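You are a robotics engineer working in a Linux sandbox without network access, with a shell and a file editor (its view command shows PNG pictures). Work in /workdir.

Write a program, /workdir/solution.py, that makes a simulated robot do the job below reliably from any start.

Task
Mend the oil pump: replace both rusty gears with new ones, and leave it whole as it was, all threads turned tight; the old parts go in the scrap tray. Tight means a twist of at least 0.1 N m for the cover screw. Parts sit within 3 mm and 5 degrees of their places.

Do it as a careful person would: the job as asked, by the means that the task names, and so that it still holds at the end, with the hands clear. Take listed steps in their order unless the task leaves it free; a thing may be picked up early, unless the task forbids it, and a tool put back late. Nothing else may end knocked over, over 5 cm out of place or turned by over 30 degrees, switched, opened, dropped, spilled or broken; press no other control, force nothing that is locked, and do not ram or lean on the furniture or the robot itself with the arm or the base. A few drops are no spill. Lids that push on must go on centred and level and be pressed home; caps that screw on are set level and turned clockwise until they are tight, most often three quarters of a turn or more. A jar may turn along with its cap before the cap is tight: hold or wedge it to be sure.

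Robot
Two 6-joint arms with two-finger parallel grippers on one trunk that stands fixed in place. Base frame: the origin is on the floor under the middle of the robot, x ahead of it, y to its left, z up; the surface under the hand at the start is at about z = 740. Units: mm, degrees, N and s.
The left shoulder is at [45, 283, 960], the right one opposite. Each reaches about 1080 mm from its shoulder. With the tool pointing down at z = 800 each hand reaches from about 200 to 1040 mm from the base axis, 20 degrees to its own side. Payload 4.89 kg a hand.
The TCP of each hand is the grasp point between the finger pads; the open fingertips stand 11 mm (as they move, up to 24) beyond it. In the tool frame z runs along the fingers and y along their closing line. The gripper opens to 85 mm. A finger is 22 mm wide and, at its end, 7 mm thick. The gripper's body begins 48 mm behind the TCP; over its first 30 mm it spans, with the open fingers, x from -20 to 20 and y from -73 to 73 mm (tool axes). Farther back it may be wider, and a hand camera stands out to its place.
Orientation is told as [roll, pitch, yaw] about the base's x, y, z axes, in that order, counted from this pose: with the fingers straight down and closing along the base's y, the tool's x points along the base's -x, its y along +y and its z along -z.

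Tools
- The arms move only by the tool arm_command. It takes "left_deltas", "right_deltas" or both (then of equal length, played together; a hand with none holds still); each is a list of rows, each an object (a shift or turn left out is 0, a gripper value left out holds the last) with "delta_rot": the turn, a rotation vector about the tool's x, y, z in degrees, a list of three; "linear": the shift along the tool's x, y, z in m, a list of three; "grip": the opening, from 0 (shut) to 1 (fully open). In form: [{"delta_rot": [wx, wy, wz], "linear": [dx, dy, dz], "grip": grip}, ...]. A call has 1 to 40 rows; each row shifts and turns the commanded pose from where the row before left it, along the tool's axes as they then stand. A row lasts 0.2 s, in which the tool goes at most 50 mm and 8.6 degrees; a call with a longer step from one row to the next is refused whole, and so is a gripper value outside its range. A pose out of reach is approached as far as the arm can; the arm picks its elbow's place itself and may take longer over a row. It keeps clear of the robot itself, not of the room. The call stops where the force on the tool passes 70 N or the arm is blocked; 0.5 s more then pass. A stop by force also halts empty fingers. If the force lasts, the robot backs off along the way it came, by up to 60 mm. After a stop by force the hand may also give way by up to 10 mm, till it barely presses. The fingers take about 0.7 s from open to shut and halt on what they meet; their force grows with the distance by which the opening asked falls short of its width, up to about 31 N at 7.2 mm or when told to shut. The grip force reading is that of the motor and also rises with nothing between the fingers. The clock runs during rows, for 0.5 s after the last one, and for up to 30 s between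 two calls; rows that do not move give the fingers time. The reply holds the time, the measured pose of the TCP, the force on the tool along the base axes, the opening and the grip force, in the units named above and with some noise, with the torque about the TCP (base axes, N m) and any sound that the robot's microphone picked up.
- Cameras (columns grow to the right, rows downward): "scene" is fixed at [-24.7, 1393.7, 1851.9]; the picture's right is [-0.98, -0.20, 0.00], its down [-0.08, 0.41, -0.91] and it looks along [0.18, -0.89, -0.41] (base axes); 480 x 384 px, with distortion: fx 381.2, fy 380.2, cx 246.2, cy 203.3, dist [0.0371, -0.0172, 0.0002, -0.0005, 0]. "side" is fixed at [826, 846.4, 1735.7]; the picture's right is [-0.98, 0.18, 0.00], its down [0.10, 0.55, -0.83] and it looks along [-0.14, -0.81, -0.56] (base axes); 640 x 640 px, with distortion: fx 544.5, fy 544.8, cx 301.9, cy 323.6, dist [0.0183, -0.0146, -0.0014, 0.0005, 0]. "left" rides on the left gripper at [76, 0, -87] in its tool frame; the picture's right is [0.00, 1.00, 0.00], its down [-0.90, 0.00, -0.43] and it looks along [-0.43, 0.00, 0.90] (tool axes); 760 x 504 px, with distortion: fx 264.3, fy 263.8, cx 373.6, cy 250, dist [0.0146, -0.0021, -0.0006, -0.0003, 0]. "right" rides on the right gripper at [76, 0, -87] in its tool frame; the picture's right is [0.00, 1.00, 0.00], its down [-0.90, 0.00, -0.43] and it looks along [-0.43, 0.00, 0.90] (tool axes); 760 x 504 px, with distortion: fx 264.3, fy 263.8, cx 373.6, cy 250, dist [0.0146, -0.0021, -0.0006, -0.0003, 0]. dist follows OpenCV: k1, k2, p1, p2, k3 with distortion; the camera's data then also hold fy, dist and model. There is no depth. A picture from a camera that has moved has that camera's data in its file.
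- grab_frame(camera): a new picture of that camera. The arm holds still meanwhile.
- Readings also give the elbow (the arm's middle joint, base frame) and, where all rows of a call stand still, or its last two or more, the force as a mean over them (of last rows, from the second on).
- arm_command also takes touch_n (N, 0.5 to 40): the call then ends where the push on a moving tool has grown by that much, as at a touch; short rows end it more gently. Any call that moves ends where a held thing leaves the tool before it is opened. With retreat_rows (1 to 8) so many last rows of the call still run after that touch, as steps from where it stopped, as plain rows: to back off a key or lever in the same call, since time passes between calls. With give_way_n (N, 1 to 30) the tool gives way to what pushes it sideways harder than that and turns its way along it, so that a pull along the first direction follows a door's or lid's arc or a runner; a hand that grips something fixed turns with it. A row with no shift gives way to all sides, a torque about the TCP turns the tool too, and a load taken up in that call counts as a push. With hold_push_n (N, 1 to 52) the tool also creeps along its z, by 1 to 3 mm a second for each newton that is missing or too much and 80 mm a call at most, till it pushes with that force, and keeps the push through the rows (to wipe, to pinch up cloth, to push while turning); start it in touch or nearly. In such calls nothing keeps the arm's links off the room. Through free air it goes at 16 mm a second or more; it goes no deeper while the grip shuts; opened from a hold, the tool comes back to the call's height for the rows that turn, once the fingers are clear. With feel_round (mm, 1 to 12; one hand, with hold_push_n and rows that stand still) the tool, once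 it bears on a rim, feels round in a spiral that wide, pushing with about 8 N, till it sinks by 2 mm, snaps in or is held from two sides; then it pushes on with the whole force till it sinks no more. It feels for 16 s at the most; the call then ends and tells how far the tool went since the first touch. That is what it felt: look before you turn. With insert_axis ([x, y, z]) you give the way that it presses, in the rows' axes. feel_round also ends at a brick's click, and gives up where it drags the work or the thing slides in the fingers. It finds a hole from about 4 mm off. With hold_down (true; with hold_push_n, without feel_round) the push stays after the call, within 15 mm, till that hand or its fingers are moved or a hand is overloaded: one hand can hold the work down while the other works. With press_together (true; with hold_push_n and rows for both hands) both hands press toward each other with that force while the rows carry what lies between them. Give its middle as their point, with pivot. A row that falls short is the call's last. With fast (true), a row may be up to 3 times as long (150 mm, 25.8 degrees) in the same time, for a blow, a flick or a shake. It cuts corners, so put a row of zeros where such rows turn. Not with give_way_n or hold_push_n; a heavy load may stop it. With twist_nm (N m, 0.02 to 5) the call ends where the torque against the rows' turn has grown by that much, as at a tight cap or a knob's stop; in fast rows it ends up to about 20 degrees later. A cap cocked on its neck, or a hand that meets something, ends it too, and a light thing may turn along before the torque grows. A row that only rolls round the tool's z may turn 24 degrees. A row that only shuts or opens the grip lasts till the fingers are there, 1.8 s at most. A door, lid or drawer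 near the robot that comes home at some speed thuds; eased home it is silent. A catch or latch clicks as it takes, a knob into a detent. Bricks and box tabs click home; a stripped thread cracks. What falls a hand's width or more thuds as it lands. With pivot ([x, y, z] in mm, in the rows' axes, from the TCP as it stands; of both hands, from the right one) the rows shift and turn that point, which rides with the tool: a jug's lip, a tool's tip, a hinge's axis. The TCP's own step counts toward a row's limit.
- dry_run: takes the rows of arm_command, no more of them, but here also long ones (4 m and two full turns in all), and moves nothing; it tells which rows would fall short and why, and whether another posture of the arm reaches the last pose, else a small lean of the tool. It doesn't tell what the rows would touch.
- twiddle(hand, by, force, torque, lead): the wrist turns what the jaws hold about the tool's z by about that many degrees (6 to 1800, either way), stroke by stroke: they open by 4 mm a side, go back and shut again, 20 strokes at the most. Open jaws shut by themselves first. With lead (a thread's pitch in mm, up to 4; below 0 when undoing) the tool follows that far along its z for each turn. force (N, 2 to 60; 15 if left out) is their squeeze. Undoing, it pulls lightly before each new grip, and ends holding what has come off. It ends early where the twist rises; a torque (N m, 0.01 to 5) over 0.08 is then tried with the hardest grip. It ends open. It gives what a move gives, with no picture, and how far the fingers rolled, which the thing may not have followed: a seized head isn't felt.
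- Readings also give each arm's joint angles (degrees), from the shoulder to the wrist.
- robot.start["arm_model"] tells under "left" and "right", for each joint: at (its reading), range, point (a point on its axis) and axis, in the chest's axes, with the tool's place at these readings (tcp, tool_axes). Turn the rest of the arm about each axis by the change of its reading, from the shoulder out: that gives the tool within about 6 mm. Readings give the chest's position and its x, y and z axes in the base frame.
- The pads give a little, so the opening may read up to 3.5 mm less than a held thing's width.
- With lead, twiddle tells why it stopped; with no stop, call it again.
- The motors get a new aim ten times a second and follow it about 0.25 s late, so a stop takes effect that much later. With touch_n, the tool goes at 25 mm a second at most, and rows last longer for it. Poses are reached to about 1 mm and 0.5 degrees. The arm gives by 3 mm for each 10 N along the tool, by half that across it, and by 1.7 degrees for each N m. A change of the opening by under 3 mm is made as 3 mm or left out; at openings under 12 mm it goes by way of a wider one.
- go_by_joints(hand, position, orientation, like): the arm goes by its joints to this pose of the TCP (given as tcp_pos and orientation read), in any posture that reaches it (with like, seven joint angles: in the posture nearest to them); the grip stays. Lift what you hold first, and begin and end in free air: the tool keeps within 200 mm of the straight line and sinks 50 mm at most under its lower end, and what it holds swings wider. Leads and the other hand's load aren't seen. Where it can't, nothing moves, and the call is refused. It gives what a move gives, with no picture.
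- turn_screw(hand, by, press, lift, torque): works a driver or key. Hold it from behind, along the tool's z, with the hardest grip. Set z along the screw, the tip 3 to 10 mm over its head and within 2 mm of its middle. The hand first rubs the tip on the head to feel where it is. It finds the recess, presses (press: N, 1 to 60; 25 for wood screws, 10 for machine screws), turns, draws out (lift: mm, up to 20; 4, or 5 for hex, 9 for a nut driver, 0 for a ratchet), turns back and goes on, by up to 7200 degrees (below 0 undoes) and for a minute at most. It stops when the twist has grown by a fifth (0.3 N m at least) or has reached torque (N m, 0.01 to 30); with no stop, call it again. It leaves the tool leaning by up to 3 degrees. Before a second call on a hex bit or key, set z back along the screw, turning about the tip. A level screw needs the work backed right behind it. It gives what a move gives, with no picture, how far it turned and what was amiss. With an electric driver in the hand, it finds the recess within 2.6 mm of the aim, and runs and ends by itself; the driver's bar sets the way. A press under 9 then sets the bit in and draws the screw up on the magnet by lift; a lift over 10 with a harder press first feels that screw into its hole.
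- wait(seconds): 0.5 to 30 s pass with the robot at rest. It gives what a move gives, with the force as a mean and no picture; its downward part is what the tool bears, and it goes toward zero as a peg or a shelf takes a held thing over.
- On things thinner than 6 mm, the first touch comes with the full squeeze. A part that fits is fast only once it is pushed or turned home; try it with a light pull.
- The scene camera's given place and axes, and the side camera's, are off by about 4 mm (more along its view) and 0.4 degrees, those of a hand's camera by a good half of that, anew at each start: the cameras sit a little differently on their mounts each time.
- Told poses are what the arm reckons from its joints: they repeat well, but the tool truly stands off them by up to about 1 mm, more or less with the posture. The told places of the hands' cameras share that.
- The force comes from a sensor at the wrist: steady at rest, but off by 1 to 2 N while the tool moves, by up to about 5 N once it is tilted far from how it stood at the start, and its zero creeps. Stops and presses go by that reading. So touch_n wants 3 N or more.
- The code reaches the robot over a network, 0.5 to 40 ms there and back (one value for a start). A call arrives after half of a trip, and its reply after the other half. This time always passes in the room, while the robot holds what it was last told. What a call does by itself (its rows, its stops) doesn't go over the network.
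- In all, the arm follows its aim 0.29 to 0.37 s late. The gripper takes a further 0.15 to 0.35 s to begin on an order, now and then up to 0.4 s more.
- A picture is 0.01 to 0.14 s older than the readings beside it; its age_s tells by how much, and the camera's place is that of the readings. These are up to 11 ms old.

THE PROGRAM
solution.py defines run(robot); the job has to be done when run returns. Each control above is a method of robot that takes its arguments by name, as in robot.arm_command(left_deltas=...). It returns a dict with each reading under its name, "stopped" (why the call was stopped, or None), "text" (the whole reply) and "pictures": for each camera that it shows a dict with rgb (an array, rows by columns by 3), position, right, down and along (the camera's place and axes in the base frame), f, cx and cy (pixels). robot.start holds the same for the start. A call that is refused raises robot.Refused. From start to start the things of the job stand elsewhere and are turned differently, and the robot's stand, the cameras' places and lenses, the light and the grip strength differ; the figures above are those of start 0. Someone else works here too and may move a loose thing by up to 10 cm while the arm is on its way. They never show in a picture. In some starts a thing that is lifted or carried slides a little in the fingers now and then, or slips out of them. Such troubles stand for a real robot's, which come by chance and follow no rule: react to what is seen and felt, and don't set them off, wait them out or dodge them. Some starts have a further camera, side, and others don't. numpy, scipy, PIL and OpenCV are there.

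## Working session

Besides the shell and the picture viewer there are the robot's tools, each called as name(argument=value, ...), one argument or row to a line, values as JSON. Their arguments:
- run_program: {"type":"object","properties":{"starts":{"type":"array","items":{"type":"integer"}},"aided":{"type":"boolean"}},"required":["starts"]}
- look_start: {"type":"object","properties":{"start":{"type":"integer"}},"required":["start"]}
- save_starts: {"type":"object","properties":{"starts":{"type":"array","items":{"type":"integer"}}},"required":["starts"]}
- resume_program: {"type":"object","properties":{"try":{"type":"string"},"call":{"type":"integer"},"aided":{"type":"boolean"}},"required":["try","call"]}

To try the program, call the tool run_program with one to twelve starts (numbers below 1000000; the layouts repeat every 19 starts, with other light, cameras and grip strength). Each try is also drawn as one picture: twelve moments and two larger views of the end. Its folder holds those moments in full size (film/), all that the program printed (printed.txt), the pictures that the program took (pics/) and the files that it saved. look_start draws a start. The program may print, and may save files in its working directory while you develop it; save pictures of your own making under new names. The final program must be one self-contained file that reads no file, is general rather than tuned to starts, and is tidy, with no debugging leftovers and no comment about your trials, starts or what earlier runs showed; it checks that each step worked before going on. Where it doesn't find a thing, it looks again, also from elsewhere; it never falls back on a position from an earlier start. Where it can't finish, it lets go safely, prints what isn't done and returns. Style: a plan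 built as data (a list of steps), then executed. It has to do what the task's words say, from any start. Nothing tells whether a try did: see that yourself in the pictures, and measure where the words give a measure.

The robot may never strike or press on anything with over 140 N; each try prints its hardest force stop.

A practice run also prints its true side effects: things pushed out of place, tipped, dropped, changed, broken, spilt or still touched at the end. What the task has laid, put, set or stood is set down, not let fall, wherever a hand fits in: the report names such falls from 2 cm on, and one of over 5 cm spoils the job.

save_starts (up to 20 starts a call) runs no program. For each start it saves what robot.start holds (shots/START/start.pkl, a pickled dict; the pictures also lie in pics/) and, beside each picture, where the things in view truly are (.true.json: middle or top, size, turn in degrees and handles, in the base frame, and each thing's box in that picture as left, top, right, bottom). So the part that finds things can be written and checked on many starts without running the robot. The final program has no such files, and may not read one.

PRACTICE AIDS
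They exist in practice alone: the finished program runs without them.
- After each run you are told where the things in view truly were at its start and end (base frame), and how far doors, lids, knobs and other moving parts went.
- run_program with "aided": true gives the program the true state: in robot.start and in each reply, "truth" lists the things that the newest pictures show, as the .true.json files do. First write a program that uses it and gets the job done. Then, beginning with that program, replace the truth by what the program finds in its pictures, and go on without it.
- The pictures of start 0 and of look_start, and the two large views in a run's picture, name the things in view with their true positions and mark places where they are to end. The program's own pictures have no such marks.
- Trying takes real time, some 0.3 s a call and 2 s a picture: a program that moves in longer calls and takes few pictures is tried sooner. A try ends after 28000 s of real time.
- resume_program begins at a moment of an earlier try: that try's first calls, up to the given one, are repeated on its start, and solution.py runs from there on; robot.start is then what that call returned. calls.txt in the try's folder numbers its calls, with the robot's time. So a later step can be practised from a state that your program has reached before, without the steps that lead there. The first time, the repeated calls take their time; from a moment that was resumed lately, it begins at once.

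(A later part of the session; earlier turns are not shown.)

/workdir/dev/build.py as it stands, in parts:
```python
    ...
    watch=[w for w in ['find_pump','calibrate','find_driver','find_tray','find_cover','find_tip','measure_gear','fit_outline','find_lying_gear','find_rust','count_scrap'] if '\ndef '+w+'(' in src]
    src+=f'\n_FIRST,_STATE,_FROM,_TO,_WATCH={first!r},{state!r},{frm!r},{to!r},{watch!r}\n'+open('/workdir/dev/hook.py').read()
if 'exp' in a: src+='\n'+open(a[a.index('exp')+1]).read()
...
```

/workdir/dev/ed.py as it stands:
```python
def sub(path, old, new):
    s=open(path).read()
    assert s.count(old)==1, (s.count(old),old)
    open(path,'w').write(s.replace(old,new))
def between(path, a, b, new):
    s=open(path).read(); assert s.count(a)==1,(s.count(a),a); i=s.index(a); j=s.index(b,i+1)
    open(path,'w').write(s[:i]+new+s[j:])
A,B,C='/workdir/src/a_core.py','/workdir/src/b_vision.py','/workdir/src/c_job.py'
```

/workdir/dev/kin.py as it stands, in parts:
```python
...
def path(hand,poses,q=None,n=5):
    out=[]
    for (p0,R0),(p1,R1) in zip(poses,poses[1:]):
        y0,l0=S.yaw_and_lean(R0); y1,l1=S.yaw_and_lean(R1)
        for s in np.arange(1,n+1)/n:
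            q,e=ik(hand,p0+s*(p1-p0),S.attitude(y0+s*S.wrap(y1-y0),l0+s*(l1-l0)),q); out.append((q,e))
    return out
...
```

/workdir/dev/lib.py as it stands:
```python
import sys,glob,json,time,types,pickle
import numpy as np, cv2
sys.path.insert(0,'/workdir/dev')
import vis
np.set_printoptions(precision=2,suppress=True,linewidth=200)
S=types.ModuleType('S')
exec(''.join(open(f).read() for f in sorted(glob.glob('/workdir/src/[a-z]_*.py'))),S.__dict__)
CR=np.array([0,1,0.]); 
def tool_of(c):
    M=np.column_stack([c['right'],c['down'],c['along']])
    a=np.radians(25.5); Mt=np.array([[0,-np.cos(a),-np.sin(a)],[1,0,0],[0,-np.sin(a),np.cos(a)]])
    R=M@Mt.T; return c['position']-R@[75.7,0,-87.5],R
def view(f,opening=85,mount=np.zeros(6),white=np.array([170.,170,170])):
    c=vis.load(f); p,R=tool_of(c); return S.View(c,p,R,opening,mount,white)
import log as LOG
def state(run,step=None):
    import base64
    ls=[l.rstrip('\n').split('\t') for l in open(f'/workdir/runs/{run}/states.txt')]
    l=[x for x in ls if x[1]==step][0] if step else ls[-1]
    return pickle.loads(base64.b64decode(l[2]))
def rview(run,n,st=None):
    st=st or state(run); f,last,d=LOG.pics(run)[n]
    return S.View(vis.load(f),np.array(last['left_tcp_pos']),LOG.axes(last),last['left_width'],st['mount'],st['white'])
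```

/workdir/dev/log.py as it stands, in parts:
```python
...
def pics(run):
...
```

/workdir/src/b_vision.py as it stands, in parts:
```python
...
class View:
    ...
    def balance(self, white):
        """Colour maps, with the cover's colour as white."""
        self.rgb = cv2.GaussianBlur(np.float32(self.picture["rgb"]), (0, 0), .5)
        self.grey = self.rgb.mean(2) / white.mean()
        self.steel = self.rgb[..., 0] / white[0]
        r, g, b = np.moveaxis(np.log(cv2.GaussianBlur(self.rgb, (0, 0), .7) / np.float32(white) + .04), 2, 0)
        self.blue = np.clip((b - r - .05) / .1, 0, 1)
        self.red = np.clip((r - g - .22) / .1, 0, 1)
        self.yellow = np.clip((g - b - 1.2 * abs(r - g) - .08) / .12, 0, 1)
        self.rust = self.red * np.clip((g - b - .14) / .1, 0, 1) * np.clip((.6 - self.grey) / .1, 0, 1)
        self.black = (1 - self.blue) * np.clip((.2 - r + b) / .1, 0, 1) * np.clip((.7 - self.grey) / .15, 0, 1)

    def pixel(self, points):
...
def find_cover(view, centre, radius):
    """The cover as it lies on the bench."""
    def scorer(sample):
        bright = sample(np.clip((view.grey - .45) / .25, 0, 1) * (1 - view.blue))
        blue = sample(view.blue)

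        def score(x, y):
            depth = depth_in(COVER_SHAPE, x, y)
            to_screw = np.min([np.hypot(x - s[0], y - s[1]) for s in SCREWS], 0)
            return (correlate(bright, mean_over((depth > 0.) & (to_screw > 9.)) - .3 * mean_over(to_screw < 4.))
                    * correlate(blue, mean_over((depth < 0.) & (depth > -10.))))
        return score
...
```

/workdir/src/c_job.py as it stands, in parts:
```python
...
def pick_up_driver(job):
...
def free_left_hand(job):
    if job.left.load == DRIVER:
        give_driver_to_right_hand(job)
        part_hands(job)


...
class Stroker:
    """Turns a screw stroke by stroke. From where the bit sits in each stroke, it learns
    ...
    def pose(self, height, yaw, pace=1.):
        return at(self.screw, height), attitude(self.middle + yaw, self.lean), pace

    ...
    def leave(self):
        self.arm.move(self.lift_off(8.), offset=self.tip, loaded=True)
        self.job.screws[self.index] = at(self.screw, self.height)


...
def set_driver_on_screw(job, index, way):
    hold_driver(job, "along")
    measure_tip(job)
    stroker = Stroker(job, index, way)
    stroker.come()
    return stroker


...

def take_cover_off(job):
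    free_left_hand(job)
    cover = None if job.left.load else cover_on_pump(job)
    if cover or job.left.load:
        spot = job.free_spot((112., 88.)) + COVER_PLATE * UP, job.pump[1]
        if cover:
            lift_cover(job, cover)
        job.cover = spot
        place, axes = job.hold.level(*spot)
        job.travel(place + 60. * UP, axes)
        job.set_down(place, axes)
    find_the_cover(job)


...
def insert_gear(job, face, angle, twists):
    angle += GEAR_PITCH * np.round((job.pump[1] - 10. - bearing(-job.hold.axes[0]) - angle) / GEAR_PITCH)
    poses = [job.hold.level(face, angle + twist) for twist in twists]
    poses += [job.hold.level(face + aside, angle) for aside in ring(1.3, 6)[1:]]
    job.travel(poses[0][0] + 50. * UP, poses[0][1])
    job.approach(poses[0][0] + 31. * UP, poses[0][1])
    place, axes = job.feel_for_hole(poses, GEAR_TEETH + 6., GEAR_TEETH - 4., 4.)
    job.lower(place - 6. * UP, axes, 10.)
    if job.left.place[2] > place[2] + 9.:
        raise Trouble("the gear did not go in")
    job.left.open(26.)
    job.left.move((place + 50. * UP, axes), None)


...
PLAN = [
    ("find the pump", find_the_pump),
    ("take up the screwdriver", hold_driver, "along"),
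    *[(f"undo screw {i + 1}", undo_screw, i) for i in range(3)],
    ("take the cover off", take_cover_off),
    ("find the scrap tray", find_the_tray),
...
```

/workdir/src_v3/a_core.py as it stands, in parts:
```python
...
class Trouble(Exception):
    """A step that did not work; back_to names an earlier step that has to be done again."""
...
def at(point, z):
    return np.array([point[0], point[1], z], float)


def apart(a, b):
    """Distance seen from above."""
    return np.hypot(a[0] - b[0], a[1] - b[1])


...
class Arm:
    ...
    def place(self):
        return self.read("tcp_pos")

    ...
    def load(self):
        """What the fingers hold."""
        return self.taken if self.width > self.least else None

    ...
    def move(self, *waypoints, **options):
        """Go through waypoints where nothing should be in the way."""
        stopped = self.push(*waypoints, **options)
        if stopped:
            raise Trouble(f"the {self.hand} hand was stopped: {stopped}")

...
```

View /tmp/m.png

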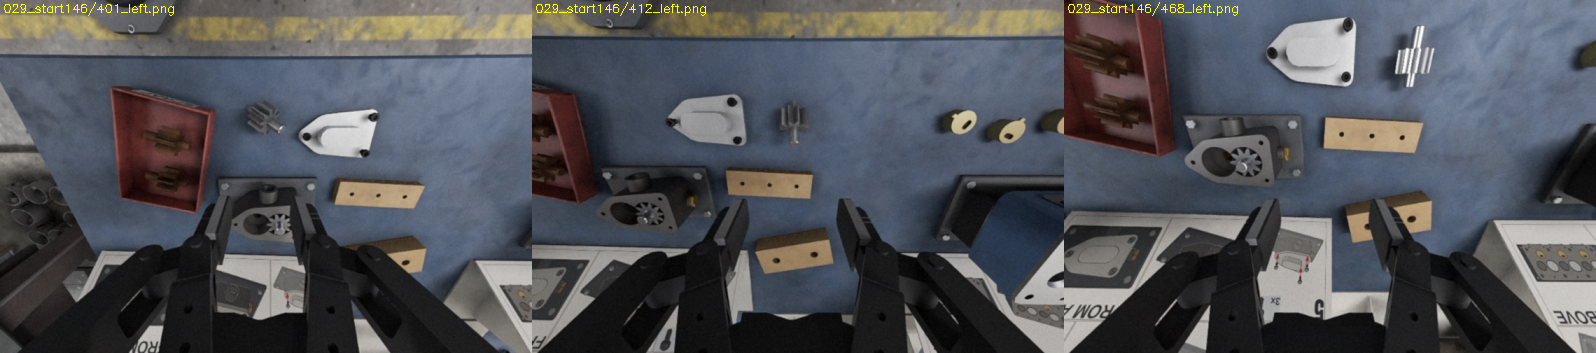

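```bash
cd /workdir && python3 - <<'EOF'
import sys; sys.path.insert(0,'/workdir/dev')
from ed import *
sub(B,"        self.black = (1 - self.blue) * np.clip((.2 - r + b) / .1, 0, 1) * np.clip((.7 - self.grey) / .15, 0, 1)\n",
"        self.neutral = (1 - self.blue) * np.clip((.2 - r + b) / .1, 0, 1)\n        self.black = self.neutral * np.clip((.7 - self.grey) / .15, 0, 1)\n")
sub(B,"0, 1) * (1 - view.blue))\n        blue = sample","0, 1) * view.neutral)\n        blue = sample")
sub(C,"    if job.left.place[2] > place[2] + 9.:\n        raise Trouble(\"the gear did not go in\")","    if job.left.place[2] > place[2] + 5.5:\n        raise Trouble(\"the gear did not go in\")")
sub(C,'''def take_cover_off(job):
    free_left_hand(job)
''','''def take_cover_off(job):
    if not (job.left.load or job.right.load):
        pick_up_driver(job)
    free_left_hand(job)
''')
EOF
python3 - <<'EOF'
import sys; sys.path.insert(0,'/workdir/dev')
from lib import *
for run in ['029_start144','029_start145','029_start149','028_start116','028_start121','028_start123','028_start127','028_start131']:
    st=state(run); o=[]
    for n,(f,last,d) in LOG.pics(run).items():
        if any(x.startswith('find_the_cover') for x in d['where']) and len(o)<4:
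            v=rview(run,n,st); s,p=S.find_cover(v,S.at(last['left_tcp_pos'],748.),160.)
            t=[t for t in d['truth'] if t[0]=='pump cover']
            o.append('%d:%.2f(%s)'%(n,s,'%.0f'%S.apart(p[0],t[0][1]) if t else '-'))
    print(run,*o)
EOF
python3 - <<'EOF'
import sys; sys.path.insert(0,'/workdir/dev')
from lib import *
for run in sorted(x.split('/')[-1] for x in glob.glob('/workdir/runs/028*')):
    L=LOG.load(run); o=[]
    for i,d in enumerate(L):
        w=[x.split(':')[0] for x in d['where']]
        if 'insert_gear' in w and 'open' in w: o.append('%.1f'%(d['left_tcp_pos'][2]-L[i+1]['left_tcp_pos'][2]+50))
    print(*o,end=' | ')
EOF
python3 dev/build.py from 025_start115 41 to "take up the screwdriver" >/dev/null; python3 dev/build.py from 025_start115 41 to "undo screw 1"
```

```text
029_start144 152:0.21(228) 154:0.23(357) 156:0.33(275) 253:0.34(276)
029_start145 144:0.26(272) 146:0.22(28) 148:0.42(17) 218:0.45(10)
029_start149 149:0.91(1) 237:0.92(1) 249:0.78(0) 259:0.84(1)
028_start116 147:0.92(1) 227:0.91(0)
028_start121 147:0.91(1) 223:0.92(1)
028_start123 148:0.92(0) 218:0.92(0)
028_start127 144:0.91(3) 218:0.90(3)
028_start131 152:0.92(1) 222:0.92(1)
-0.1 0.1 | 0.7 -0.2 | 0.8 -0.3 | 0.4 1.8 | -0.2 -0.5 | -0.1 0.0 | 0.8 -0.7 | 0.4 5.8 | -0.3 0.6 | 0.0 -0.1 | 0.0 5.6 | 0.2 0.1 | resume 025_start115 call 41
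UNDEFINED i in top
unused reach in calibrate
unused heads in misses
```

resume_program(
  try="025_start115",
  call=41,
  aided=true,
)

```text
start 115: the program ran to its end; ended at 272 s after 73 calls; force stops 0; side effects: pump driver is still touched; picture: runs/030_start115/film.png
truly, at the start (base frame, mm): new gear middle [708.0, 43.0, 768.0], turned -159.0 degrees; new gear middle [978.0, 203.0, 768.0], turned 134.0 degrees; pump cover middle [761.0, -3.0, 810.0], turned -135.0 degrees; cover screw middle [773.0, 42.0, 800.0], turned -135.0 degrees; cover screw middle [805.0, 9.0, 800.0], turned -135.0 degrees; cover screw middle [733.0, -31.0, 800.0], turned -135.0 degrees; scrap tray top [631.0, -123.0, 744.0], turned -139.0 degrees; scrap tray middle [631.0, -123.0, 755.0], turned -139.0 degrees; leaflet middle [868.0, -171.0, 873.0], turned -136.0 degrees; stubby screwdriver middle [837.0, 207.0, 756.0], turned -137.0 degrees; screw block middle [870.0, 156.0, 747.0], turned -135.0 degrees
truly, at the end (base frame, mm): new gear middle [708.0, 43.0, 768.0], turned -159.0 degrees; new gear middle [978.0, 203.0, 768.0], turned 134.0 degrees; pump cover middle [761.0, -3.0, 810.0], turned -135.0 degrees; cover screw middle [772.0, 42.0, 806.0], turned 35.0 degrees; cover screw middle [805.0, 9.0, 800.0], turned -135.0 degrees; cover screw middle [733.0, -31.0, 800.0], turned -135.0 degrees; scrap tray top [632.0, -124.0, 744.0], turned -139.0 degrees; stubby screwdriver middle [769.0, 44.0, 869.0], turned 122.0 degrees; screw block middle [865.0, 161.0, 747.0], turned -136.0 degrees; gear block middle [923.0, 106.0, 755.0], turned -139.0 degrees; leaflet middle [868.0, -171.0, 873.0], turned -136.0 degrees; scrap tray middle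 [632.0, -124.0, 755.0], turned -139.0 degrees; precombustion cup middle [975.0, 369.0, 749.0], turned -75.0 degrees
The pump is mended.
calls 114 real 420 s
```

```bash
cd /workdir && for r in 128 131; do python3 dev/log.py 028_start$r 205 232 | grep -e insert_gear -e feel_for | cut -c1-230; echo; done; python3 dev/log.py 030_start115 42 68 | grep -v aim | cut -c1-180
```

```text
205 563 insert_gear>feel_for_hole>lower [806.5  42.3 844.7] [   0   30 -130] F [ 0.4 -0.4 -1.1] w 11.6 5.4 new[-15.3  -0.4  38.1]y153t1 stopped in row 15 (left hand): the force on the tool changed by as much as was asked; the 
206 564 insert_gear>feel_for_hole [804.6  43.5 852.3] [   0   30 -130] F [ 1.7 -0.1 -1.7] w 11.6 5.4 new[-15.3   0.4  38.9]y152t1 
207 568 insert_gear>feel_for_hole>lower [805.1  42.7 844.2] [   0   30 -130] F [ 1.7 -1.2 -1.3] w 11.6 5.4 new[-15.6   0.1  38.6]y153t1 stopped in row 17 (left hand): the force on the tool changed by as much as was asked; the 
208 569 insert_gear>feel_for_hole [804.3  42.8 852.7] [   0   30 -130] F [ 1.1  0.2 -1.8] w 11.6 5.4 new[-15.6   0.1  38. ]y153t1 
209 573 insert_gear>feel_for_hole>lower [803.7  41.6 845.9] [   0   30 -130] F [ 2.2 -0.1  0.3] w 11.6 5.4 new[-15.4   0.4  38.4]y153t0 stopped in row 14 (left hand): the force on the tool changed by as much as was asked; the 
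210 574 insert_gear>feel_for_hole [804.7  40.2 851.8] [   0   30 -130] F [ 1.1 -0.1 -1.2] w 11.6 5.4 new[-14.8   0.3  38.6]y152t1 
211 577 insert_gear>feel_for_hole>lower [805.5  41.4 844.7] [   0   30 -130] F [2.  1.1 0.4] w 11.6 5.4 new[-15.1  -0.4  38.2]y153t1 stopped in row 14 (left hand): the force on the tool changed by as much as was asked; the 
212 579 insert_gear>feel_for_hole [805.8  40.3 851.7] [   0   30 -130] F [ 1.   0.  -1.1] w 11.6 5.4 new[-15.2   0.2  38.3]y153t0 
213 582 insert_gear>feel_for_hole>lower [806.   40.8 844.9] [   0   30 -130] F [0.9 1.3 1. ] w 11.6 5.4 new[-15.7   0.3  38.2]y153t0 stopped in row 15 (left hand): the force on the tool changed by as much as was asked; the 
214 583 insert_gear>feel_for_hole [805.   42.1 851.5] [   0   30 -130] F [ 1.8 -0.2 -1. ] w 11.6 5.4 new[-15.7   0.5  38.8]y152t1 
215 589 fit_gear>insert_gear>lower [805.8  42.2 824.9] [   0   30 -130] F [ 1.8 -0.4  0.3] w 11.6 5.4 new[-15.2   0.1  38.5]y153t1 stopped in row 25 (left hand): the force on the tool changed by as much as was asked; the 
216 590 fit_gear>insert_gear>open [805.9  43.1 825.1] [   0   30 -130] F [ 1.6 -0.2  0.4] w 25.8 5.4 new[-16.    0.5  38.3]y153t0 
217 592 fit_gear>insert_gear [805.1  43.2 874.7] [   0   30 -130] F [ 1.3  0.1 -0.5] w 25.8 5.4 
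232 614 insert_gear>travel [781.9  21.3 875.5] [   0   30 -152] F [ 1.   0.4 -0.9] w 11.9 5.4 new[-15.3   0.6  39.2]y135t1 

211 587 insert_gear>travel [856.1  20.5 875.3] [   0   30 -129] F [ 1.1  0.9 -1.7] w 11.9 5.4 new[-16.5  -0.2  38.1]y171t0 
212 589 fit_gear>insert_gear>approach [856.9  20.5 856.9] [   0   30 -129] F [ 1.2  0.9 -1.2] w 11.9 5.4 new[-17.7  -0.3  38.2]y171t1 
213 590 insert_gear>feel_for_hole [855.8  20.2 852.4] [   0   30 -129] F [ 0.9  1.  -1.2] w 11.9 5.4 new[-16.7  -0.4  38.1]y171t1 
214 594 insert_gear>feel_for_hole>lower [856.6  20.9 840.7] [   0   30 -129] F [ 0.7  0.9 -0.9] w 11.9 5.4 new[-17.5  -0.1  38.1]y171t0 
215 598 fit_gear>insert_gear>lower [855.7  21.1 825.4] [   0   30 -129] F [1.4 2.7 8.3] w 11.9 5.4 new[-16.5   0.   38.3]y172t0 new[ 9.5  4.1 53.5]y-99t0 
216 601 fit_gear>insert_gear>open [855.7  21.1 825.4] [   0   30 -129] F [1.  1.1 0.3] w 26.5 5.4 new[-16.5   0.   38.3]y172t0 new[ 9.5  4.1 53.5]y-99t0 
217 602 fit_gear>insert_gear [856.4  19.8 869.8] [   0   30 -129] F [ 1.3  0.8 -0.1] w 26.5 5.4 
230 622 put_cover_on>feel_for_hole [868.1  33.3 857.6] [   0    0 -134] F [ 1.4  0.9 -2. ] w 24.8 5.4 cov[-1.8  0.1 20.6]y-134t0 
231 630 put_cover_on>feel_for_hole>lower [868.2  33.3 835.2] [   0    0 -135] F [ 0.8  1.4 -1.2] w 24.8 5.4 new[-12.6  -0.6  51.1]y171t0 new[17.8  0.1 51.3]y-99t0 cov[-1.9  0.1 20.2]y-135t0 

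42 72 hover>travel [856.3 224.6 849.5] [ 0  0 41] F [0.4 0.  0.1] w 46.8 40.0 
43    pic river>pick_up_driver>seek>look
      # find_driver 0.29005635 (([732.36, 253.65, 757. ]), (37.0))
45    pic er>seek>sightings>look_at>look
      # find_driver 0.3022647 (([832.36, -0.15, 757. ]), (-43.0))
47    pic er>seek>sightings>look_at>look
      # find_driver 0.6145834 (([ 635.57, -162.97, 757. ]), (-70.0))
48 83 hover>travel [ 626.9 -138.3  850.4] [  0   0 110] F [0.7 0.4 0.6] w 46.8 40.0 
49    pic river>pick_up_driver>seek>look
      # find_driver 0.8852268 (([ 633.77, -152.97, 757. ]), (-73.0))
50 85 hover>travel [ 626.6 -128.3  850.8] [  0   0 107] F [0.6 0.2 0.3] w 46.8 40.0 
51    pic river>pick_up_driver>seek>look
      # find_driver 0.90061593 (([ 633.77, -154.17, 757. ]), (-73.0))
52 86 hold_driver>pick_up_driver [ 626.  -129.4  820.7] [  0   0 107] F [0.4 0.1 0.4] w 46.8 40.0 
53 90 pick_up_driver>pick>approach [ 626.  -129.2  765.3] [  0   0 107] F [0.4 0.7 0.7] w 46.8 40.0 scrap tray[-3.2 -7.3 10.3]y-139t0 drv[28.3 -0.6 12.3]y-72t166 
54 92 ld_driver>pick_up_driver>pick>take [ 626.1 -129.3  766.7] [  0   0 107] F [0.2 0.  2.7] w 35.6 40.0 drv[28.1 -0.6 13.7]y-73t166 scrap tray[-3.3 -7.2 11.7]y-139t0 
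55 94 pick_up_driver>lift [ 625.6 -129.3  809.3] [  0   0 107] F [-0.3  0.4 -1.4] w 35.6 40.0 drv[27.  -0.6 13.3]y-73t167 scrap tray[-3.2 -7.7 54.3]y-139t0 
56 98 give_driver_to_right_hand>travel [636.2  15.7 987.7] [-62 -53   6] F [3.3 1.9 2.6] w 35.3 40.0 drv[27.5 -0.2 14.1]y-150t92 
57 102 d_driver>give_driver_to_right_hand [636.2  15.7 987.7] [-62 -53   6] F [3.3 1.7 3. ] w 35.3 40.0 drv[27.4 -0.1 14.1]y-151t92 
58 103 ver>give_driver_to_right_hand>take [636.5  14.6 987.1] [-62 -52   6] F [ 5.4 -1.   2.5] w 34.7 6.4 drv[26.5 -0.4 15.2]y-149t91 
59 105 ver>give_driver_to_right_hand>open [636.4  15.5 987.1] [-63 -53   6] F [3.7 2.2 4.1] w 55.2 5.6 drv[26.1 -0.7 17.1]y-153t93 
60 106 e_driver_from_right_hand>grip>open [636.4  15.5 987.1] [-63 -53   6] F [4.  2.1 3.9] w 55.2 5.6 drv[26.1 -0.7 17.1]y-153t93 
61 109 take_driver_from_right_hand>grip [638.8   6.4 981.2] [-34  12 -58] F [ 2.6 -0.4 -2.9] w 55.2 5.6 drv[-5.5 -0.5 23.8]y-153t93 
62 111 e_driver_from_right_hand>grip>take [638.9   6.4 981.3] [-34  12 -58] F [ 2.4 -0.3 -2.2] w 34.7 5.6 drv[-4.7  0.  23.7]y-153t93 
63 112 e_driver_from_right_hand>grip>open [638.9   6.4 981.3] [-34  12 -58] F [ 2.3 -0.5 -3.1] w 54.9 5.6 drv[-4.7  0.  23.7]y-153t93 
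64 114 take_driver_from_right_hand>grip [639.2   6.5 981.1] [-34  -6 -83] F [ 2.3 -0.9 -3.2] w 54.9 5.6 drv[-4.1  1.7 23.8]y-153t93 
65 115 e_driver_from_right_hand>grip>take [639.3   6.4 981.1] [-34  -6 -83] F [ 2.1 -0.5 -3.1] w 34.7 5.6 drv[-4.   1.7 23.8]y-153t93 
66 116 e_driver_from_right_hand>grip>open [639.3   6.4 981.1] [-34  -6 -83] F [ 2.3 -0.7 -3.4] w 55.2 5.6 drv[-4.   1.7 23.8]y-153t93 
67 118 take_driver_from_right_hand>grip [639.3   6.4 981.2] [-35   3 -71] F [ 2.3 -1.  -2.9] w 55.2 5.6 drv[-4.3  0.8 23.9]y-153t93 
68 120 e_driver_from_right_hand>grip>take [639.3   6.4 981.3] [-35   3 -71] F [ 2.5 -0.9 -2.5] w 36.1 5.6 drv[-4.3  0.8 24. ]y-153t93 
```

```bash
cd /workdir && cat > dev/x_torque.py <<'EOF'
def exp(job):
    for i in range(3):
        s=set_driver_on_screw(job,i,Stroker.IN)
        y0=s.yaw
        s.arm.move(s.pose(s.height-2.2,y0,.1),None,offset=s.tip,loaded=True)
        def yaw():
            t=[t for t in job.arms.reading['truth'] if t['name']=='cover screw' and apart(t['centre'],s.screw)<8]
            return t[0]['yaw'] if t else None
        out=[]
        # take up the slack clockwise first, then see at what twist the screw moves on
        for k in range(40):
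            s.arm.move(s.pose(s.height-2.2,s.yaw-3.),None,offset=s.tip,loaded=True)
            if s.arm.twist>.04: out.append('%.2f/%s'%(s.arm.twist,yaw()))
            if s.arm.twist>.3: break
        print('screw',i,'cw',k,*out); out=[]
        for k in range(24):
            s.arm.move(s.pose(s.height-2.2,s.yaw+2.),None,offset=s.tip,loaded=True)
            out.append('%.2f/%s'%(s.arm.twist,yaw()))
        print('   ccw',*out)
        s.leave()
_FROM=''; PLAN[:]=[('exp',exp)]
EOF
python3 dev/build.py from 028_start116 "put the screwdriver back" exp dev/x_torque.py
```

```text
resume 028_start116 call 368
UNDEFINED i in top
unused reach in calibrate
unused heads in misses
```

resume_program(
  try="028_start116",
  call=368,
  aided=true,
)

```text
start 116: the program ran to its end; ended at 1189 s after 143 calls; force stops 0; side effects: pump driver is still touched; picture: runs/031_start116/film.png
truly, at the start (base frame, mm): new gear middle [1023.0, 128.0, 768.0], turned 175.0 degrees; new gear middle [653.0, -22.0, 768.0], turned -53.0 degrees; pump cover middle [761.0, -73.0, 810.0], turned -135.0 degrees; cover screw middle [773.0, -29.0, 800.0], turned -135.0 degrees; cover screw middle [805.0, -61.0, 800.0], turned -135.0 degrees; cover screw middle [733.0, -102.0, 800.0], turned -135.0 degrees; scrap tray top [629.0, -159.0, 744.0], turned -152.0 degrees; scrap tray middle [629.0, -159.0, 755.0], turned -152.0 degrees; stubby screwdriver middle [746.0, 65.0, 756.0], turned -114.0 degrees; leaflet middle [890.0, -225.0, 873.0], turned -134.0 degrees
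truly, at the end (base frame, mm): new gear middle [753.0, -82.0, 784.0], turned -147.0 degrees; new gear middle [774.0, -60.0, 784.0], turned -28.0 degrees; pump cover middle [760.0, -74.0, 810.0], turned -135.0 degrees; cover screw middle [773.0, -29.0, 800.0], turned 20.0 degrees; cover screw middle [805.0, -61.0, 800.0], turned 109.0 degrees; cover screw middle [733.0, -102.0, 800.0], turned 128.0 degrees; rusty gear middle [614.0, -126.0, 761.0], turned 123.0 degrees; rusty gear middle [651.0, -183.0, 761.0], turned -61.0 degrees; scrap tray top [629.0, -159.0, 744.0], turned -152.0 degrees; stubby screwdriver middle [734.0, -105.0, 862.0], turned -57.0 degrees; scrap tray middle [629.0, -159.0, 755.0], turned -152.0 degrees; leaflet middle [890.0, -225.0, 873.0], turned -134.0 degrees; gear block middle [935.0, 50.0, 755.0], turned -134.0 degrees; screw block middle [875.0, 124.0, 747.0], turned -145.0 degrees
screw 0 cw 15 0.48/-17.0
   ccw -0.02/-18.0 -0.01/-18.0 -0.06/-18.0 -0.05/-18.0 -0.04/-18.0 -0.06/-18.0 -0.34/-17.0 -0.40/-15.0 -0.38/-13.0 -0.30/-11.0 -0.37/-9.0 -0.34/-7.0 -0.27/-5.0 -0.35/-3.0 -0.32/-1.0 -0.22/1.0 -0.23/3.0 -0.20/5.0 -0.20/7.0 -0.19/9.0 -0.15/11.0 -0.10/13.0 -0.13/15.0 -0.10/17.0
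screw 1 cw 15 0.47/71.0
   ccw 0.02/71.0 -0.02/71.0 -0.01/71.0 -0.02/71.0 -0.02/71.0 -0.04/71.0 -0.36/72.0 -0.40/74.0 -0.36/75.0 -0.36/78.0 -0.34/80.0 -0.34/82.0 -0.28/84.0 -0.30/86.0 -0.27/88.0 -0.23/90.0 -0.19/92.0 -0.17/94.0 -0.18/96.0 -0.15/98.0 -0.17/100.0 -0.17/102.0 -0.12/104.0 -0.10/106.0
screw 2 cw 8 0.04/89.0 0.06/89.0 0.36/87.0
   ccw 0.01/87.0 -0.02/87.0 0.02/87.0 -0.01/87.0 0.00/87.0 0.00/87.0 -0.24/88.0 -0.23/90.0 -0.17/92.0 -0.17/94.0 -0.21/96.0 -0.14/98.0 -0.16/101.0 -0.12/102.0 -0.15/104.0 -0.12/107.0 -0.07/109.0 -0.07/111.0 -0.04/113.0 -0.04/115.0 -0.01/117.0 -0.01/119.0 -0.01/121.0 -0.00/123.0
The pump is mended.
calls 511 real 568 s
```

```bash
cd /workdir && sed -n 1,185p src/c_job.py
```

```text
# -------------------------------------------------------- the state of the job

CREEP, SLOW = .035, .3      # paces, as shares of the arm's full speed
CAMERA = np.array([76., 0., -87.])
LOOKOUTS = [(740., 20.), (680., 200.), (820., 100.)]
BENCH_SPOTS = [(-110., -45., 0.), (130., -45., 0.), (-330., -45., 0.), (0., -110., 0.), (-220., -110., 0.)]
DRIVER, COVER, OLD_GEAR, NEW_GEAR = "the screwdriver", "the cover", "a rusty gear", "a new gear"


class Hold:
    """How a part lies in the left hand: its origin and axes in the tool's frame."""

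    def __init__(self, arm, place, axes):
        self.offset, self.axes = arm.axes.T @ (place - arm.place), arm.axes.T @ axes

    def shift(self, pose):
        """The part was seen at this pose in its own former frame."""
        self.offset, self.axes = self.offset + self.axes @ pose[0], self.axes @ turn(pose[1] * UP)

    def tool(self, place, axes):
        """The TCP pose that puts the part's frame at place, with these axes."""
        tool_axes = axes @ self.axes.T
        return place - tool_axes @ self.offset, tool_axes

    def level(self, place, angle):
        return self.tool(place, turn(angle * UP))


class Job:
    def __init__(self, robot):
        self.robot, self.arms = robot, Arms(robot)
        self.left, self.right = self.arms.left, self.arms.right
        self.mount, self.white = np.zeros(6), np.full(3, 170.)
        self.pump = self.screws = self.tray = self.cover = self.driver_home = None
        self.view = self.hold = self.driver_way = self.tip = self.came_from = None
        self.teeth = 0.

    def look(self, hold=None):
        """A picture from the left hand; given a hold, in the held part's own frame."""
        picture = dict(self.robot.grab_frame(camera="left")["pictures"]["left"])
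        place, axes = self.left.place, self.left.axes
        if hold is not None:
            into, origin = (axes @ hold.axes).T, place + axes @ hold.offset
            picture.update({name: into @ picture[name] for name in ("right", "down", "along")},
                           position=into @ (picture["position"] - origin))
            place, axes = into @ (place - origin), into @ axes
        self.view = View(picture, place, axes, self.left.width, self.mount, self.white)
        return self.view

    def travel(self, place, axes, height=CLEAR, opening=None):
        """Take the left hand up, across and down to a pose, and let it come to rest."""
        arm = self.left
        waypoints = [(arm.over(arm.place, arm.axes, height), arm.axes)] if arm.place[2] < height - 3. else []
        waypoints += [(arm.over(place, axes, height), axes)] if place[2] < height - 3. else []
        arm.move(*waypoints, (place, axes), None, opening=opening)

    def aim(self, spot, height=260., yaw=None):
        """Bring the camera over a spot of the bench."""
        offset = CAMERA + height * np.array([-.14, 0., 1.])
        axes = self.left.lean_to_reach(at(spot, TABLE), offset, self.pump[1] + 90. if yaw is None else yaw)
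        self.travel(at(spot, TABLE) - axes @ offset, axes)

    def look_at(self, spot, height=260., yaw=None):
        self.aim(spot, height, yaw)
        return self.look()

    def approach(self, place, axes, slack=0.):
        """Go down to a pose among the parts, ready to stop at a touch.
        A touch within slack of it will do; gives how far above the pose the hand then stays."""
        if not self.left.push((place, axes, SLOW / 2), None, touch_n=8.):
            return ORIGIN
        rise = self.left.place[2] - place[2] + 4.
        if rise > slack:
            raise Trouble("something is in the hand's way")
        self.left.move((place + rise * UP, axes), None)
        return rise * UP

    def pick(self, name, widths, part, place, axes, slack=0.):
        """Go down to a pose and take hold of a part, given by its place and axes."""
        rise = self.approach(place, axes, slack)
        self.left.take(name, *widths)
        self.hold, self.came_from = Hold(self.left, part[0] + rise, part[1]), (place + rise, axes)

    def lift(self, height):
        place, axes = self.came_from
        self.left.move((place + height * UP, axes, SLOW), None)

    def lower(self, place, axes, force=4., pace=CREEP):
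        """Creep toward a pose until something is touched; gives whether it was."""
        self.left.tare()
        return bool(self.left.push((place, axes, pace), touch_n=force))

    def feel_for_hole(self, poses, clear, deep, force):
        """Lower the load gently toward one pose after another, from clear above it, till it comes
        within deep of one. Gives that pose, or else the one that it came nearest to."""
        gaps = []
        for place, axes in poses:
            self.left.move((at(self.left.place, place[2] + clear), self.left.axes, SLOW), (place + clear * UP, axes), None)
            self.lower(place + (deep - 2.) * UP, axes, force, CREEP / 2)
            gaps.append(self.left.place[2] - place[2])
            if gaps[-1] < deep:
                return place, axes
        place, axes = poses[np.argmin(gaps)]
        self.left.move((at(self.left.place, place[2] + clear), self.left.axes, SLOW), (place + clear * UP, axes), None)
        return place, axes

    def set_down(self, place, axes, gap=24.):
        """Lower the load till it rests on what is under this pose, let go and rise."""
        self.approach(place + 25. * UP, axes)
        if not self.lower(place - 20. * UP, axes):
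            raise Trouble(f"{self.left.load} found nothing to rest on")
        self.left.open(min(self.left.width + gap, 72.))
        self.left.move((self.left.over(place, axes, place[2] + 85.), axes, 2 * SLOW), None)

    def put_back(self):
        """Set the load down where it was taken up."""
        place, axes = self.came_from
        self.travel(place + 45. * UP, axes)
        self.set_down(place, axes)

    def seek(self, name, finder, least, height, hover=None, last_seen=None):
        """The pose of a part, from close above it, where the hand stays."""
        hover = hover or (lambda pose: self.aim(pose[0]))

        def sightings():
            if last_seen is not None:
                yield last_seen
            for yaw in (self.pump[1] + 90., self.pump[1] + 135.):
                for spot in place_of(self.pump, BENCH_SPOTS):
                    score, pose = finder(self.look_at(spot, yaw=yaw), at(spot, height), 220.)
                    if score > .8 * least:
                        yield pose

        for pose in sightings():
            for _ in range(4):
                hover(pose)
                score, seen = finder(self.look(), at(pose[0], height), 110.)
                if score < least:
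                    break
                if apart(seen[0], pose[0]) < 8. and abs(wrap(seen[1] - pose[1])) < 40.:
                    return seen
                pose = seen
        raise Trouble(f"{name} was not found")

    def free_spot(self, size, behind=30.):
        """A bare place for a thing of this size, near the pump, at most so far behind it and in easy reach."""
        step = 4.
        grid = level_grid(at(self.pump[0], TABLE), 340., step)
        own, reach = local_of(self.pump, grid), np.linalg.norm(grid - self.left.shoulder, axis=-1)
        allowed = (own[..., 1] < behind) & (own[..., 0] < 120.) & (reach < 880.)
        free = np.zeros_like(allowed)
        for spot in place_of(self.pump, BENCH_SPOTS):
            free |= allowed & free_ground(self.look_at(spot), grid, step, size, self.pump[1])
            room = np.minimum(step * ndimage.distance_transform_edt(free), 20.)
            if room.max() >= 12.:
                break
        if not free.any():
            raise Trouble("there is no room on the bench")
        merit = np.where(free, room - .03 * np.linalg.norm(own, axis=-1), -np.inf)
        return grid[np.unravel_index(merit.argmax(), merit.shape)]


# ------------------------------------------------------------------ the pump

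def find_the_pump(job):
    """Find the pump, then circle over it to measure both it and the camera's place on the hand."""
    for spot in LOOKOUTS:
        view = job.look_at(spot, 380., -45.)
        score, pump = find_pump(view, at(spot, SCREW_TOP - 3.), 250.)
        if score > .35:
            break
    else:
        raise Trouble("the pump was not found")
    job.white = np.median(view.sample(view.rgb, place_of(pump, level_grid(ORIGIN, 14., 2.))), (0, 1))
    view.balance(job.white)
    views, centre, offset = [view], at(pump[0], SCREW_TOP), np.array([0., 0., 60.])
    for yaw in pump[1] + np.array([270., 180., 90., 0.]):
        axes = job.left.lean_to_reach(centre, offset, yaw)
        job.travel(centre - axes @ offset, axes, height=0.)
        views.append(job.look())
    mount, pump, scatter = calibrate(views, pump)
    if scatter > .6:
        raise Trouble("the pump's screws were not seen well")
    job.mount, job.pump, job.screws = mount, pump, place_of((at(pump[0], SEATED), pump[1]), SCREWS)
```

```bash
cd /workdir && sed -n '/^# -* the cover/,$p' src/c_job.py; awk 'length>120{print FILENAME": "FNR": "length}' src/*.py
```

```text
# ----------------------------------------------------------------- the cover

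def cover_grasp(job, pose):
    return job.left.grasp(place_of(pose, [-2., 0., 1.5]), pose[1])


def hover_over_cover(job, pose):
    place, axes = cover_grasp(job, pose)
    job.travel(place + 75. * UP, axes, opening=50.)


def cover_seat(job):
    return job.pump[0] + COVER_PLATE * UP, job.pump[1]


def is_seated(job, cover):
    return apart(cover[0], job.pump[0]) < 3. and abs(wrap(cover[1] - job.pump[1])) < 5.


def cover_on_pump(job):
    """The cover's pose if it lies on the pump, in its seat or askew; else None."""
    seat = cover_seat(job)
    hover_over_cover(job, seat)
    score, cover = find_pump(job.look(), at(seat[0], SCREW_TOP), 40.)
    if score < .3 or any(seated_gear(job.view, face) for face in place_of(job.pump, BORES)):
        return None
    return seat if is_seated(job, cover) else (at(cover[0], seat[0][2]), cover[1])


def find_the_cover(job):
    job.cover = job.seek(COVER, find_cover, .4, TABLE + COVER_PLATE, lambda pose: hover_over_cover(job, pose), job.cover)


def lift_cover(job, pose):
    place, axes = cover_grasp(job, pose)
    job.travel(place + 45. * UP, axes, opening=50.)
    job.pick(COVER, (21., 28.), frame(pose), place, axes, slack=22.)
    if job.left.push((job.left.place + 12. * UP, axes, 1.5 * CREEP), touch_n=8.):
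        job.left.open(50.)
        raise Trouble("the cover is stuck", back_to=None if job.cover else "undo screw 1")
    job.lift(30.)


def take_cover_off(job):
    if not (job.left.load or job.right.load):
        pick_up_driver(job)
    free_left_hand(job)
    cover = None if job.left.load else cover_on_pump(job)
    if cover or job.left.load:
        spot = job.free_spot((112., 88.)) + COVER_PLATE * UP, job.pump[1]
        if cover:
            lift_cover(job, cover)
        job.cover = spot
        place, axes = job.hold.level(*spot)
        job.travel(place + 60. * UP, axes)
        job.set_down(place, axes)
    find_the_cover(job)


def put_cover_on(job):
    seat, angle = cover_seat(job)
    if job.left.load != COVER:
        take_cover_off(job)
        lift_cover(job, job.cover)
    place, axes = job.hold.level(seat, angle)
    job.travel(place + 32. * UP, axes)
    job.hold.shift(fit_outline(job.look(job.hold), COVER_OUTLINE, (ORIGIN, 0.))[0])
    place, axes = job.feel_for_hole([job.hold.level(seat + aside, angle) for aside in ring(1.2, 6)], 27., 8., 4.)
    job.lower(place - 6. * UP, axes, 8.)
    if job.left.place[2] > place[2] + 6.:
        job.put_back()
        raise Trouble("the cover did not go on")
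    job.left.open(50.)
    job.screws[:, 2] = FREE
    cover = cover_on_pump(job)
    if not (cover and is_seated(job, cover)):
        raise Trouble("the cover is not in its seat")


# ----------------------------------------------------------------- the gears

def fish_up(job, name, gear):
    """Take up a fallen gear from above, by whichever two sides the fingers get down to."""
    tips, foot = np.array([0., 0., Arm.FINGER]), gear[0] + (2. - GEAR_RADIUS) * UP
    for yaw, opening in ((0., 56.), (90., 74.), (45., 70.), (-45., 70.)):
        axes = job.left.lean_to_reach(foot, tips, job.pump[1] + 90. + wrap(gear[1] + yaw - job.pump[1] - 90., 180.))
        place = foot - axes @ tips
        job.travel(place + 65. * UP, axes, opening=opening)
        try:
            job.pick(name, (9., 60.), frame(gear), place, axes, slack=22.)
            return job.lift(60.)
        except Trouble as trouble:
            print(f"{name}: {trouble}")
    raise Trouble(f"{name} could not be taken up")


def find_the_tray(job, hover=None):
    def finder(view, centre, radius):
        score, (place, angle) = find_tray(view, centre, radius)
        return score, (place, job.pump[1] + wrap(angle - job.pump[1], 180.))

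    job.tray = job.seek("the scrap tray", finder, .5, TABLE + TRAY_RIM, hover, job.tray)


def count_scrap(job):
    find_the_tray(job)
    step = 1.5
    grid = level_grid(at(job.tray[0], TABLE + TRAY_FLOOR + GEAR_RADIUS), 100., step)
    return round(np.sum(job.view.sample(job.view.rust, grid) * in_tray(job.view, job.tray, grid)) * step ** 2 / GEAR_AREA)


def find_stray_gear(job, filled):
    """A rusty gear that lies neither in the tray nor in one of the filled bores."""
    def finder(view, centre, radius):
        def usable(grid):
            aside = [np.linalg.norm(view.through(grid, PUMP_FACE) - face, axis=-1) > GEAR_RADIUS + 2. for face in filled]
            return np.all([~in_tray(view, job.tray, grid), local_of(job.pump, grid)[..., 1] < 120.] + aside, 0)

        score, gear = find_rust(view, centre, radius, usable)
        above = view.through(gear[0], PUMP_FACE + GEAR_RADIUS)
        if depth_in(COVER_SHAPE, *local_of(job.pump, above)[:2]) > -3.:
            return find_rust(view, above, 40., usable)
        return score, gear

    return job.seek(OLD_GEAR, finder, .45, TABLE + GEAR_RADIUS, last_seen=job.pump)


def pick_up_old_gear(job, index):
    """Take a rusty gear out of its bore, or from where it has fallen, unless that is the tray.
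    The hold's frame is the one that is to lie level on the tray's floor."""
    faces = place_of(job.pump, BORES)
    place, axes = job.left.grasp(faces[index] + 1.5 * UP, job.pump[1] + 180.)
    job.travel(place + 55. * UP, axes, opening=26.)
    view = job.look()
    if seated_gear(view, faces[index]):
        leaning = turn(job.pump[1] * UP) @ turn([0., 30., 0.])
        job.pick(OLD_GEAR, (9., 14.), (faces[index] - GEAR_FACE * UP - leaning @ [22., 0., 3.], leaning), place, axes)
        job.left.move((place + 25. * UP, axes, .1))
    elif count_scrap(job) <= index:
        fish_up(job, OLD_GEAR, find_stray_gear(job, [face for face in faces if seated_gear(view, face)]))
        job.hold.shift((-GEAR_RADIUS * UP, 90.))


def scrap_gear(job, index):
    def laid(tray):
        return job.hold.level(at(place_of(tray, [0., 31. if index else -31., 0.]), TABLE + TRAY_FLOOR), tray[1])

    def hover(tray):
        place, axes = laid(tray)
        job.travel(place + 60. * UP, axes)

    if not job.left.load:
        pick_up_old_gear(job, index)
    if job.left.load:
        find_the_tray(job, hover)
        job.set_down(*laid(job.tray))
    if count_scrap(job) <= index:
        raise Trouble("the rusty gear does not lie in the tray")


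def stand_gear_up(job):
    """Lay a fallen gear with its stub toward the robot, take it at a slant, roll it upright and set it down."""
    def seek(last_seen):
        return job.seek(NEW_GEAR, find_lying_gear, .6, TABLE + GEAR_RADIUS, last_seen=last_seen)

    front, gear = job.pump[1] - 90., seek(None)
    spot = job.free_spot((84., 84.), behind=-55.)
    fish_up(job, NEW_GEAR, seek(gear))
    place, axes = job.hold.level(spot + GEAR_RADIUS * UP, front)
    job.travel(place + 60. * UP, axes)
    job.set_down(place, axes)
    gear = seek((spot, front))
    if abs(wrap(gear[1] - front)) > 40.:
        raise Trouble("the gear lies the wrong way round")
    place, axes = job.left.grasp(at(gear[0], TABLE + 2.), gear[1], 50.)
    job.travel(place + 60. * UP, axes, opening=54.)
    job.pick(NEW_GEAR, (30., 39.), frame(gear), place, axes)
    job.lift(60.)
    place, axes = job.hold.tool(spot + (GEAR_FACE - GEAR_TEETH / 2) * UP, axes_from(heading(front), UP))
    job.travel(place + 60. * UP, axes)
    job.set_down(place, axes)


def pick_up_new_gear(job):
    def grasp(pose):
        return job.left.grasp(pose[0] + 1.5 * UP, bearing(pose[0] - job.left.shoulder) + 212., 30.)

    def hover(pose):
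        place, axes = grasp(pose)
        job.travel(place + 50. * UP, axes, opening=40.)

    def seek():
        return job.seek(NEW_GEAR, lambda *where: find_new_gear(*where, job.pump), .5, TABLE + GEAR_FACE, hover)

    try:
        gear = seek()
    except Trouble:
        stand_gear_up(job)
        gear = seek()
    job.pick(NEW_GEAR, (9., 14.), frame(gear), *grasp(gear))
    job.lift(50.)


def insert_gear(job, face, angle, twists):
    angle += GEAR_PITCH * np.round((job.pump[1] - 10. - bearing(-job.hold.axes[0]) - angle) / GEAR_PITCH)
    poses = [job.hold.level(face, angle + twist) for twist in twists]
    poses += [job.hold.level(face + aside, angle) for aside in ring(1.3, 6)[1:]]
    job.travel(poses[0][0] + 50. * UP, poses[0][1])
    job.approach(poses[0][0] + 31. * UP, poses[0][1])
    place, axes = job.feel_for_hole(poses, GEAR_TEETH + 6., GEAR_TEETH - 4., 4.)
    job.lower(place - 6. * UP, axes, 10.)
    if job.left.place[2] > place[2] + 5.5:
        raise Trouble("the gear did not go in")
    job.left.open(26.)
    job.left.move((place + 50. * UP, axes), None)


def fit_gear(job, index):
    """The second gear goes in with a gap facing the first one's tooth."""
    if job.left.load:
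        job.put_back()
    face = place_of(job.pump, BORES[index])
    gear = seated_gear(job.look_at(face, 240.), face)
    if not gear:
        pick_up_new_gear(job)
        insert_gear(job, face, job.pump[1] + index * (GEAR_PITCH / 2 - job.teeth), (0., 5., -5.) if index else (0.,))
        gear = seated_gear(job.look(), face)
    if not gear:
        raise Trouble("the gear does not sit in its bore")
    job.teeth = gear[1] - job.pump[1]


def draw_back(job):
    arm = job.left
    arm.move((arm.over(arm.place, arm.axes, CLEAR + 100.), arm.axes))


# ------------------------------------------------------------------ the plan

PLAN = [
    ("find the pump", find_the_pump),
    ("take up the screwdriver", hold_driver, "along"),
    *[(f"undo screw {i + 1}", undo_screw, i) for i in range(3)],
    ("take the cover off", take_cover_off),
    ("find the scrap tray", find_the_tray),
    *[(f"scrap rusty gear {i + 1}", scrap_gear, i) for i in range(2)],
    *[(f"fit new gear {i + 1}", fit_gear, i) for i in range(2)],
    ("put the cover on", put_cover_on),
    *[(f"start screw {i + 1}", start_screw, i) for i in range(3)],
    *[(f"tighten screw {i + 1}", tighten_screw, i) for i in range(3)],
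    ("put the screwdriver back", put_driver_back),
    ("draw the hands back", draw_back),
]
TRIES = 5


def raise_left_hand(job):
    arm = job.left
    arm.push((arm.over(arm.place, arm.axes, CLEAR + 20.), arm.axes, SLOW), None, loaded=True)


def put_part_back(job):
    if job.left.load not in (DRIVER, None):
        job.put_back()


def loosen_hold(job):
    """Have the screwdriver gripped afresh for the next try."""
    if job.left.load == DRIVER and job.driver_way == "across":
        put_driver_back(job)
    free_left_hand(job)


def put_driver_down(job):
    if DRIVER in (job.left.load, job.right.load):
        put_driver_back(job)


AFTER_TROUBLE = [       # each with the try from which on it is done
    (1, "part the hands", part_hands),
    (1, "raise the left hand", raise_left_hand),
    (2, "loosen the hold on the screwdriver", loosen_hold),
    (2, "part the hands", part_hands),
    (TRIES, "put the part back", put_part_back),
    (TRIES, "put the screwdriver down", put_driver_down),
    (TRIES, "draw the hands back", draw_back),
]


def do_step(job, what, action, *arguments):
    """Gives the trouble that ended the step, if any."""
    try:
        action(job, *arguments)
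    except (Trouble, job.robot.Refused) as trouble:
        print(f"{what}: {trouble}")
        return trouble
    return None


def run(robot):
    job, names = Job(robot), [step[0] for step in PLAN]
    number, tries = 0, [0] * len(PLAN)
    while number < len(PLAN):
        trouble = do_step(job, *PLAN[number])
        if trouble is None:
            number += 1
            continue
        tries[number] += 1
        for first_try, *step in AFTER_TROUBLE:
            if tries[number] >= first_try:
                do_step(job, *step)
        if tries[number] == TRIES:
            print("Not done:", ", ".join(names[number:]))
            return
        number = names.index(getattr(trouble, "back_to", None) or names[number])
    print("The pump is mended.")
src/b_vision.py: 292: 124
src/b_vision.py: 293: 124
src/c_job.py: 98: 123
src/c_job.py: 501: 121
src/c_job.py: 579: 122
src/c_job.py: 586: 121
```

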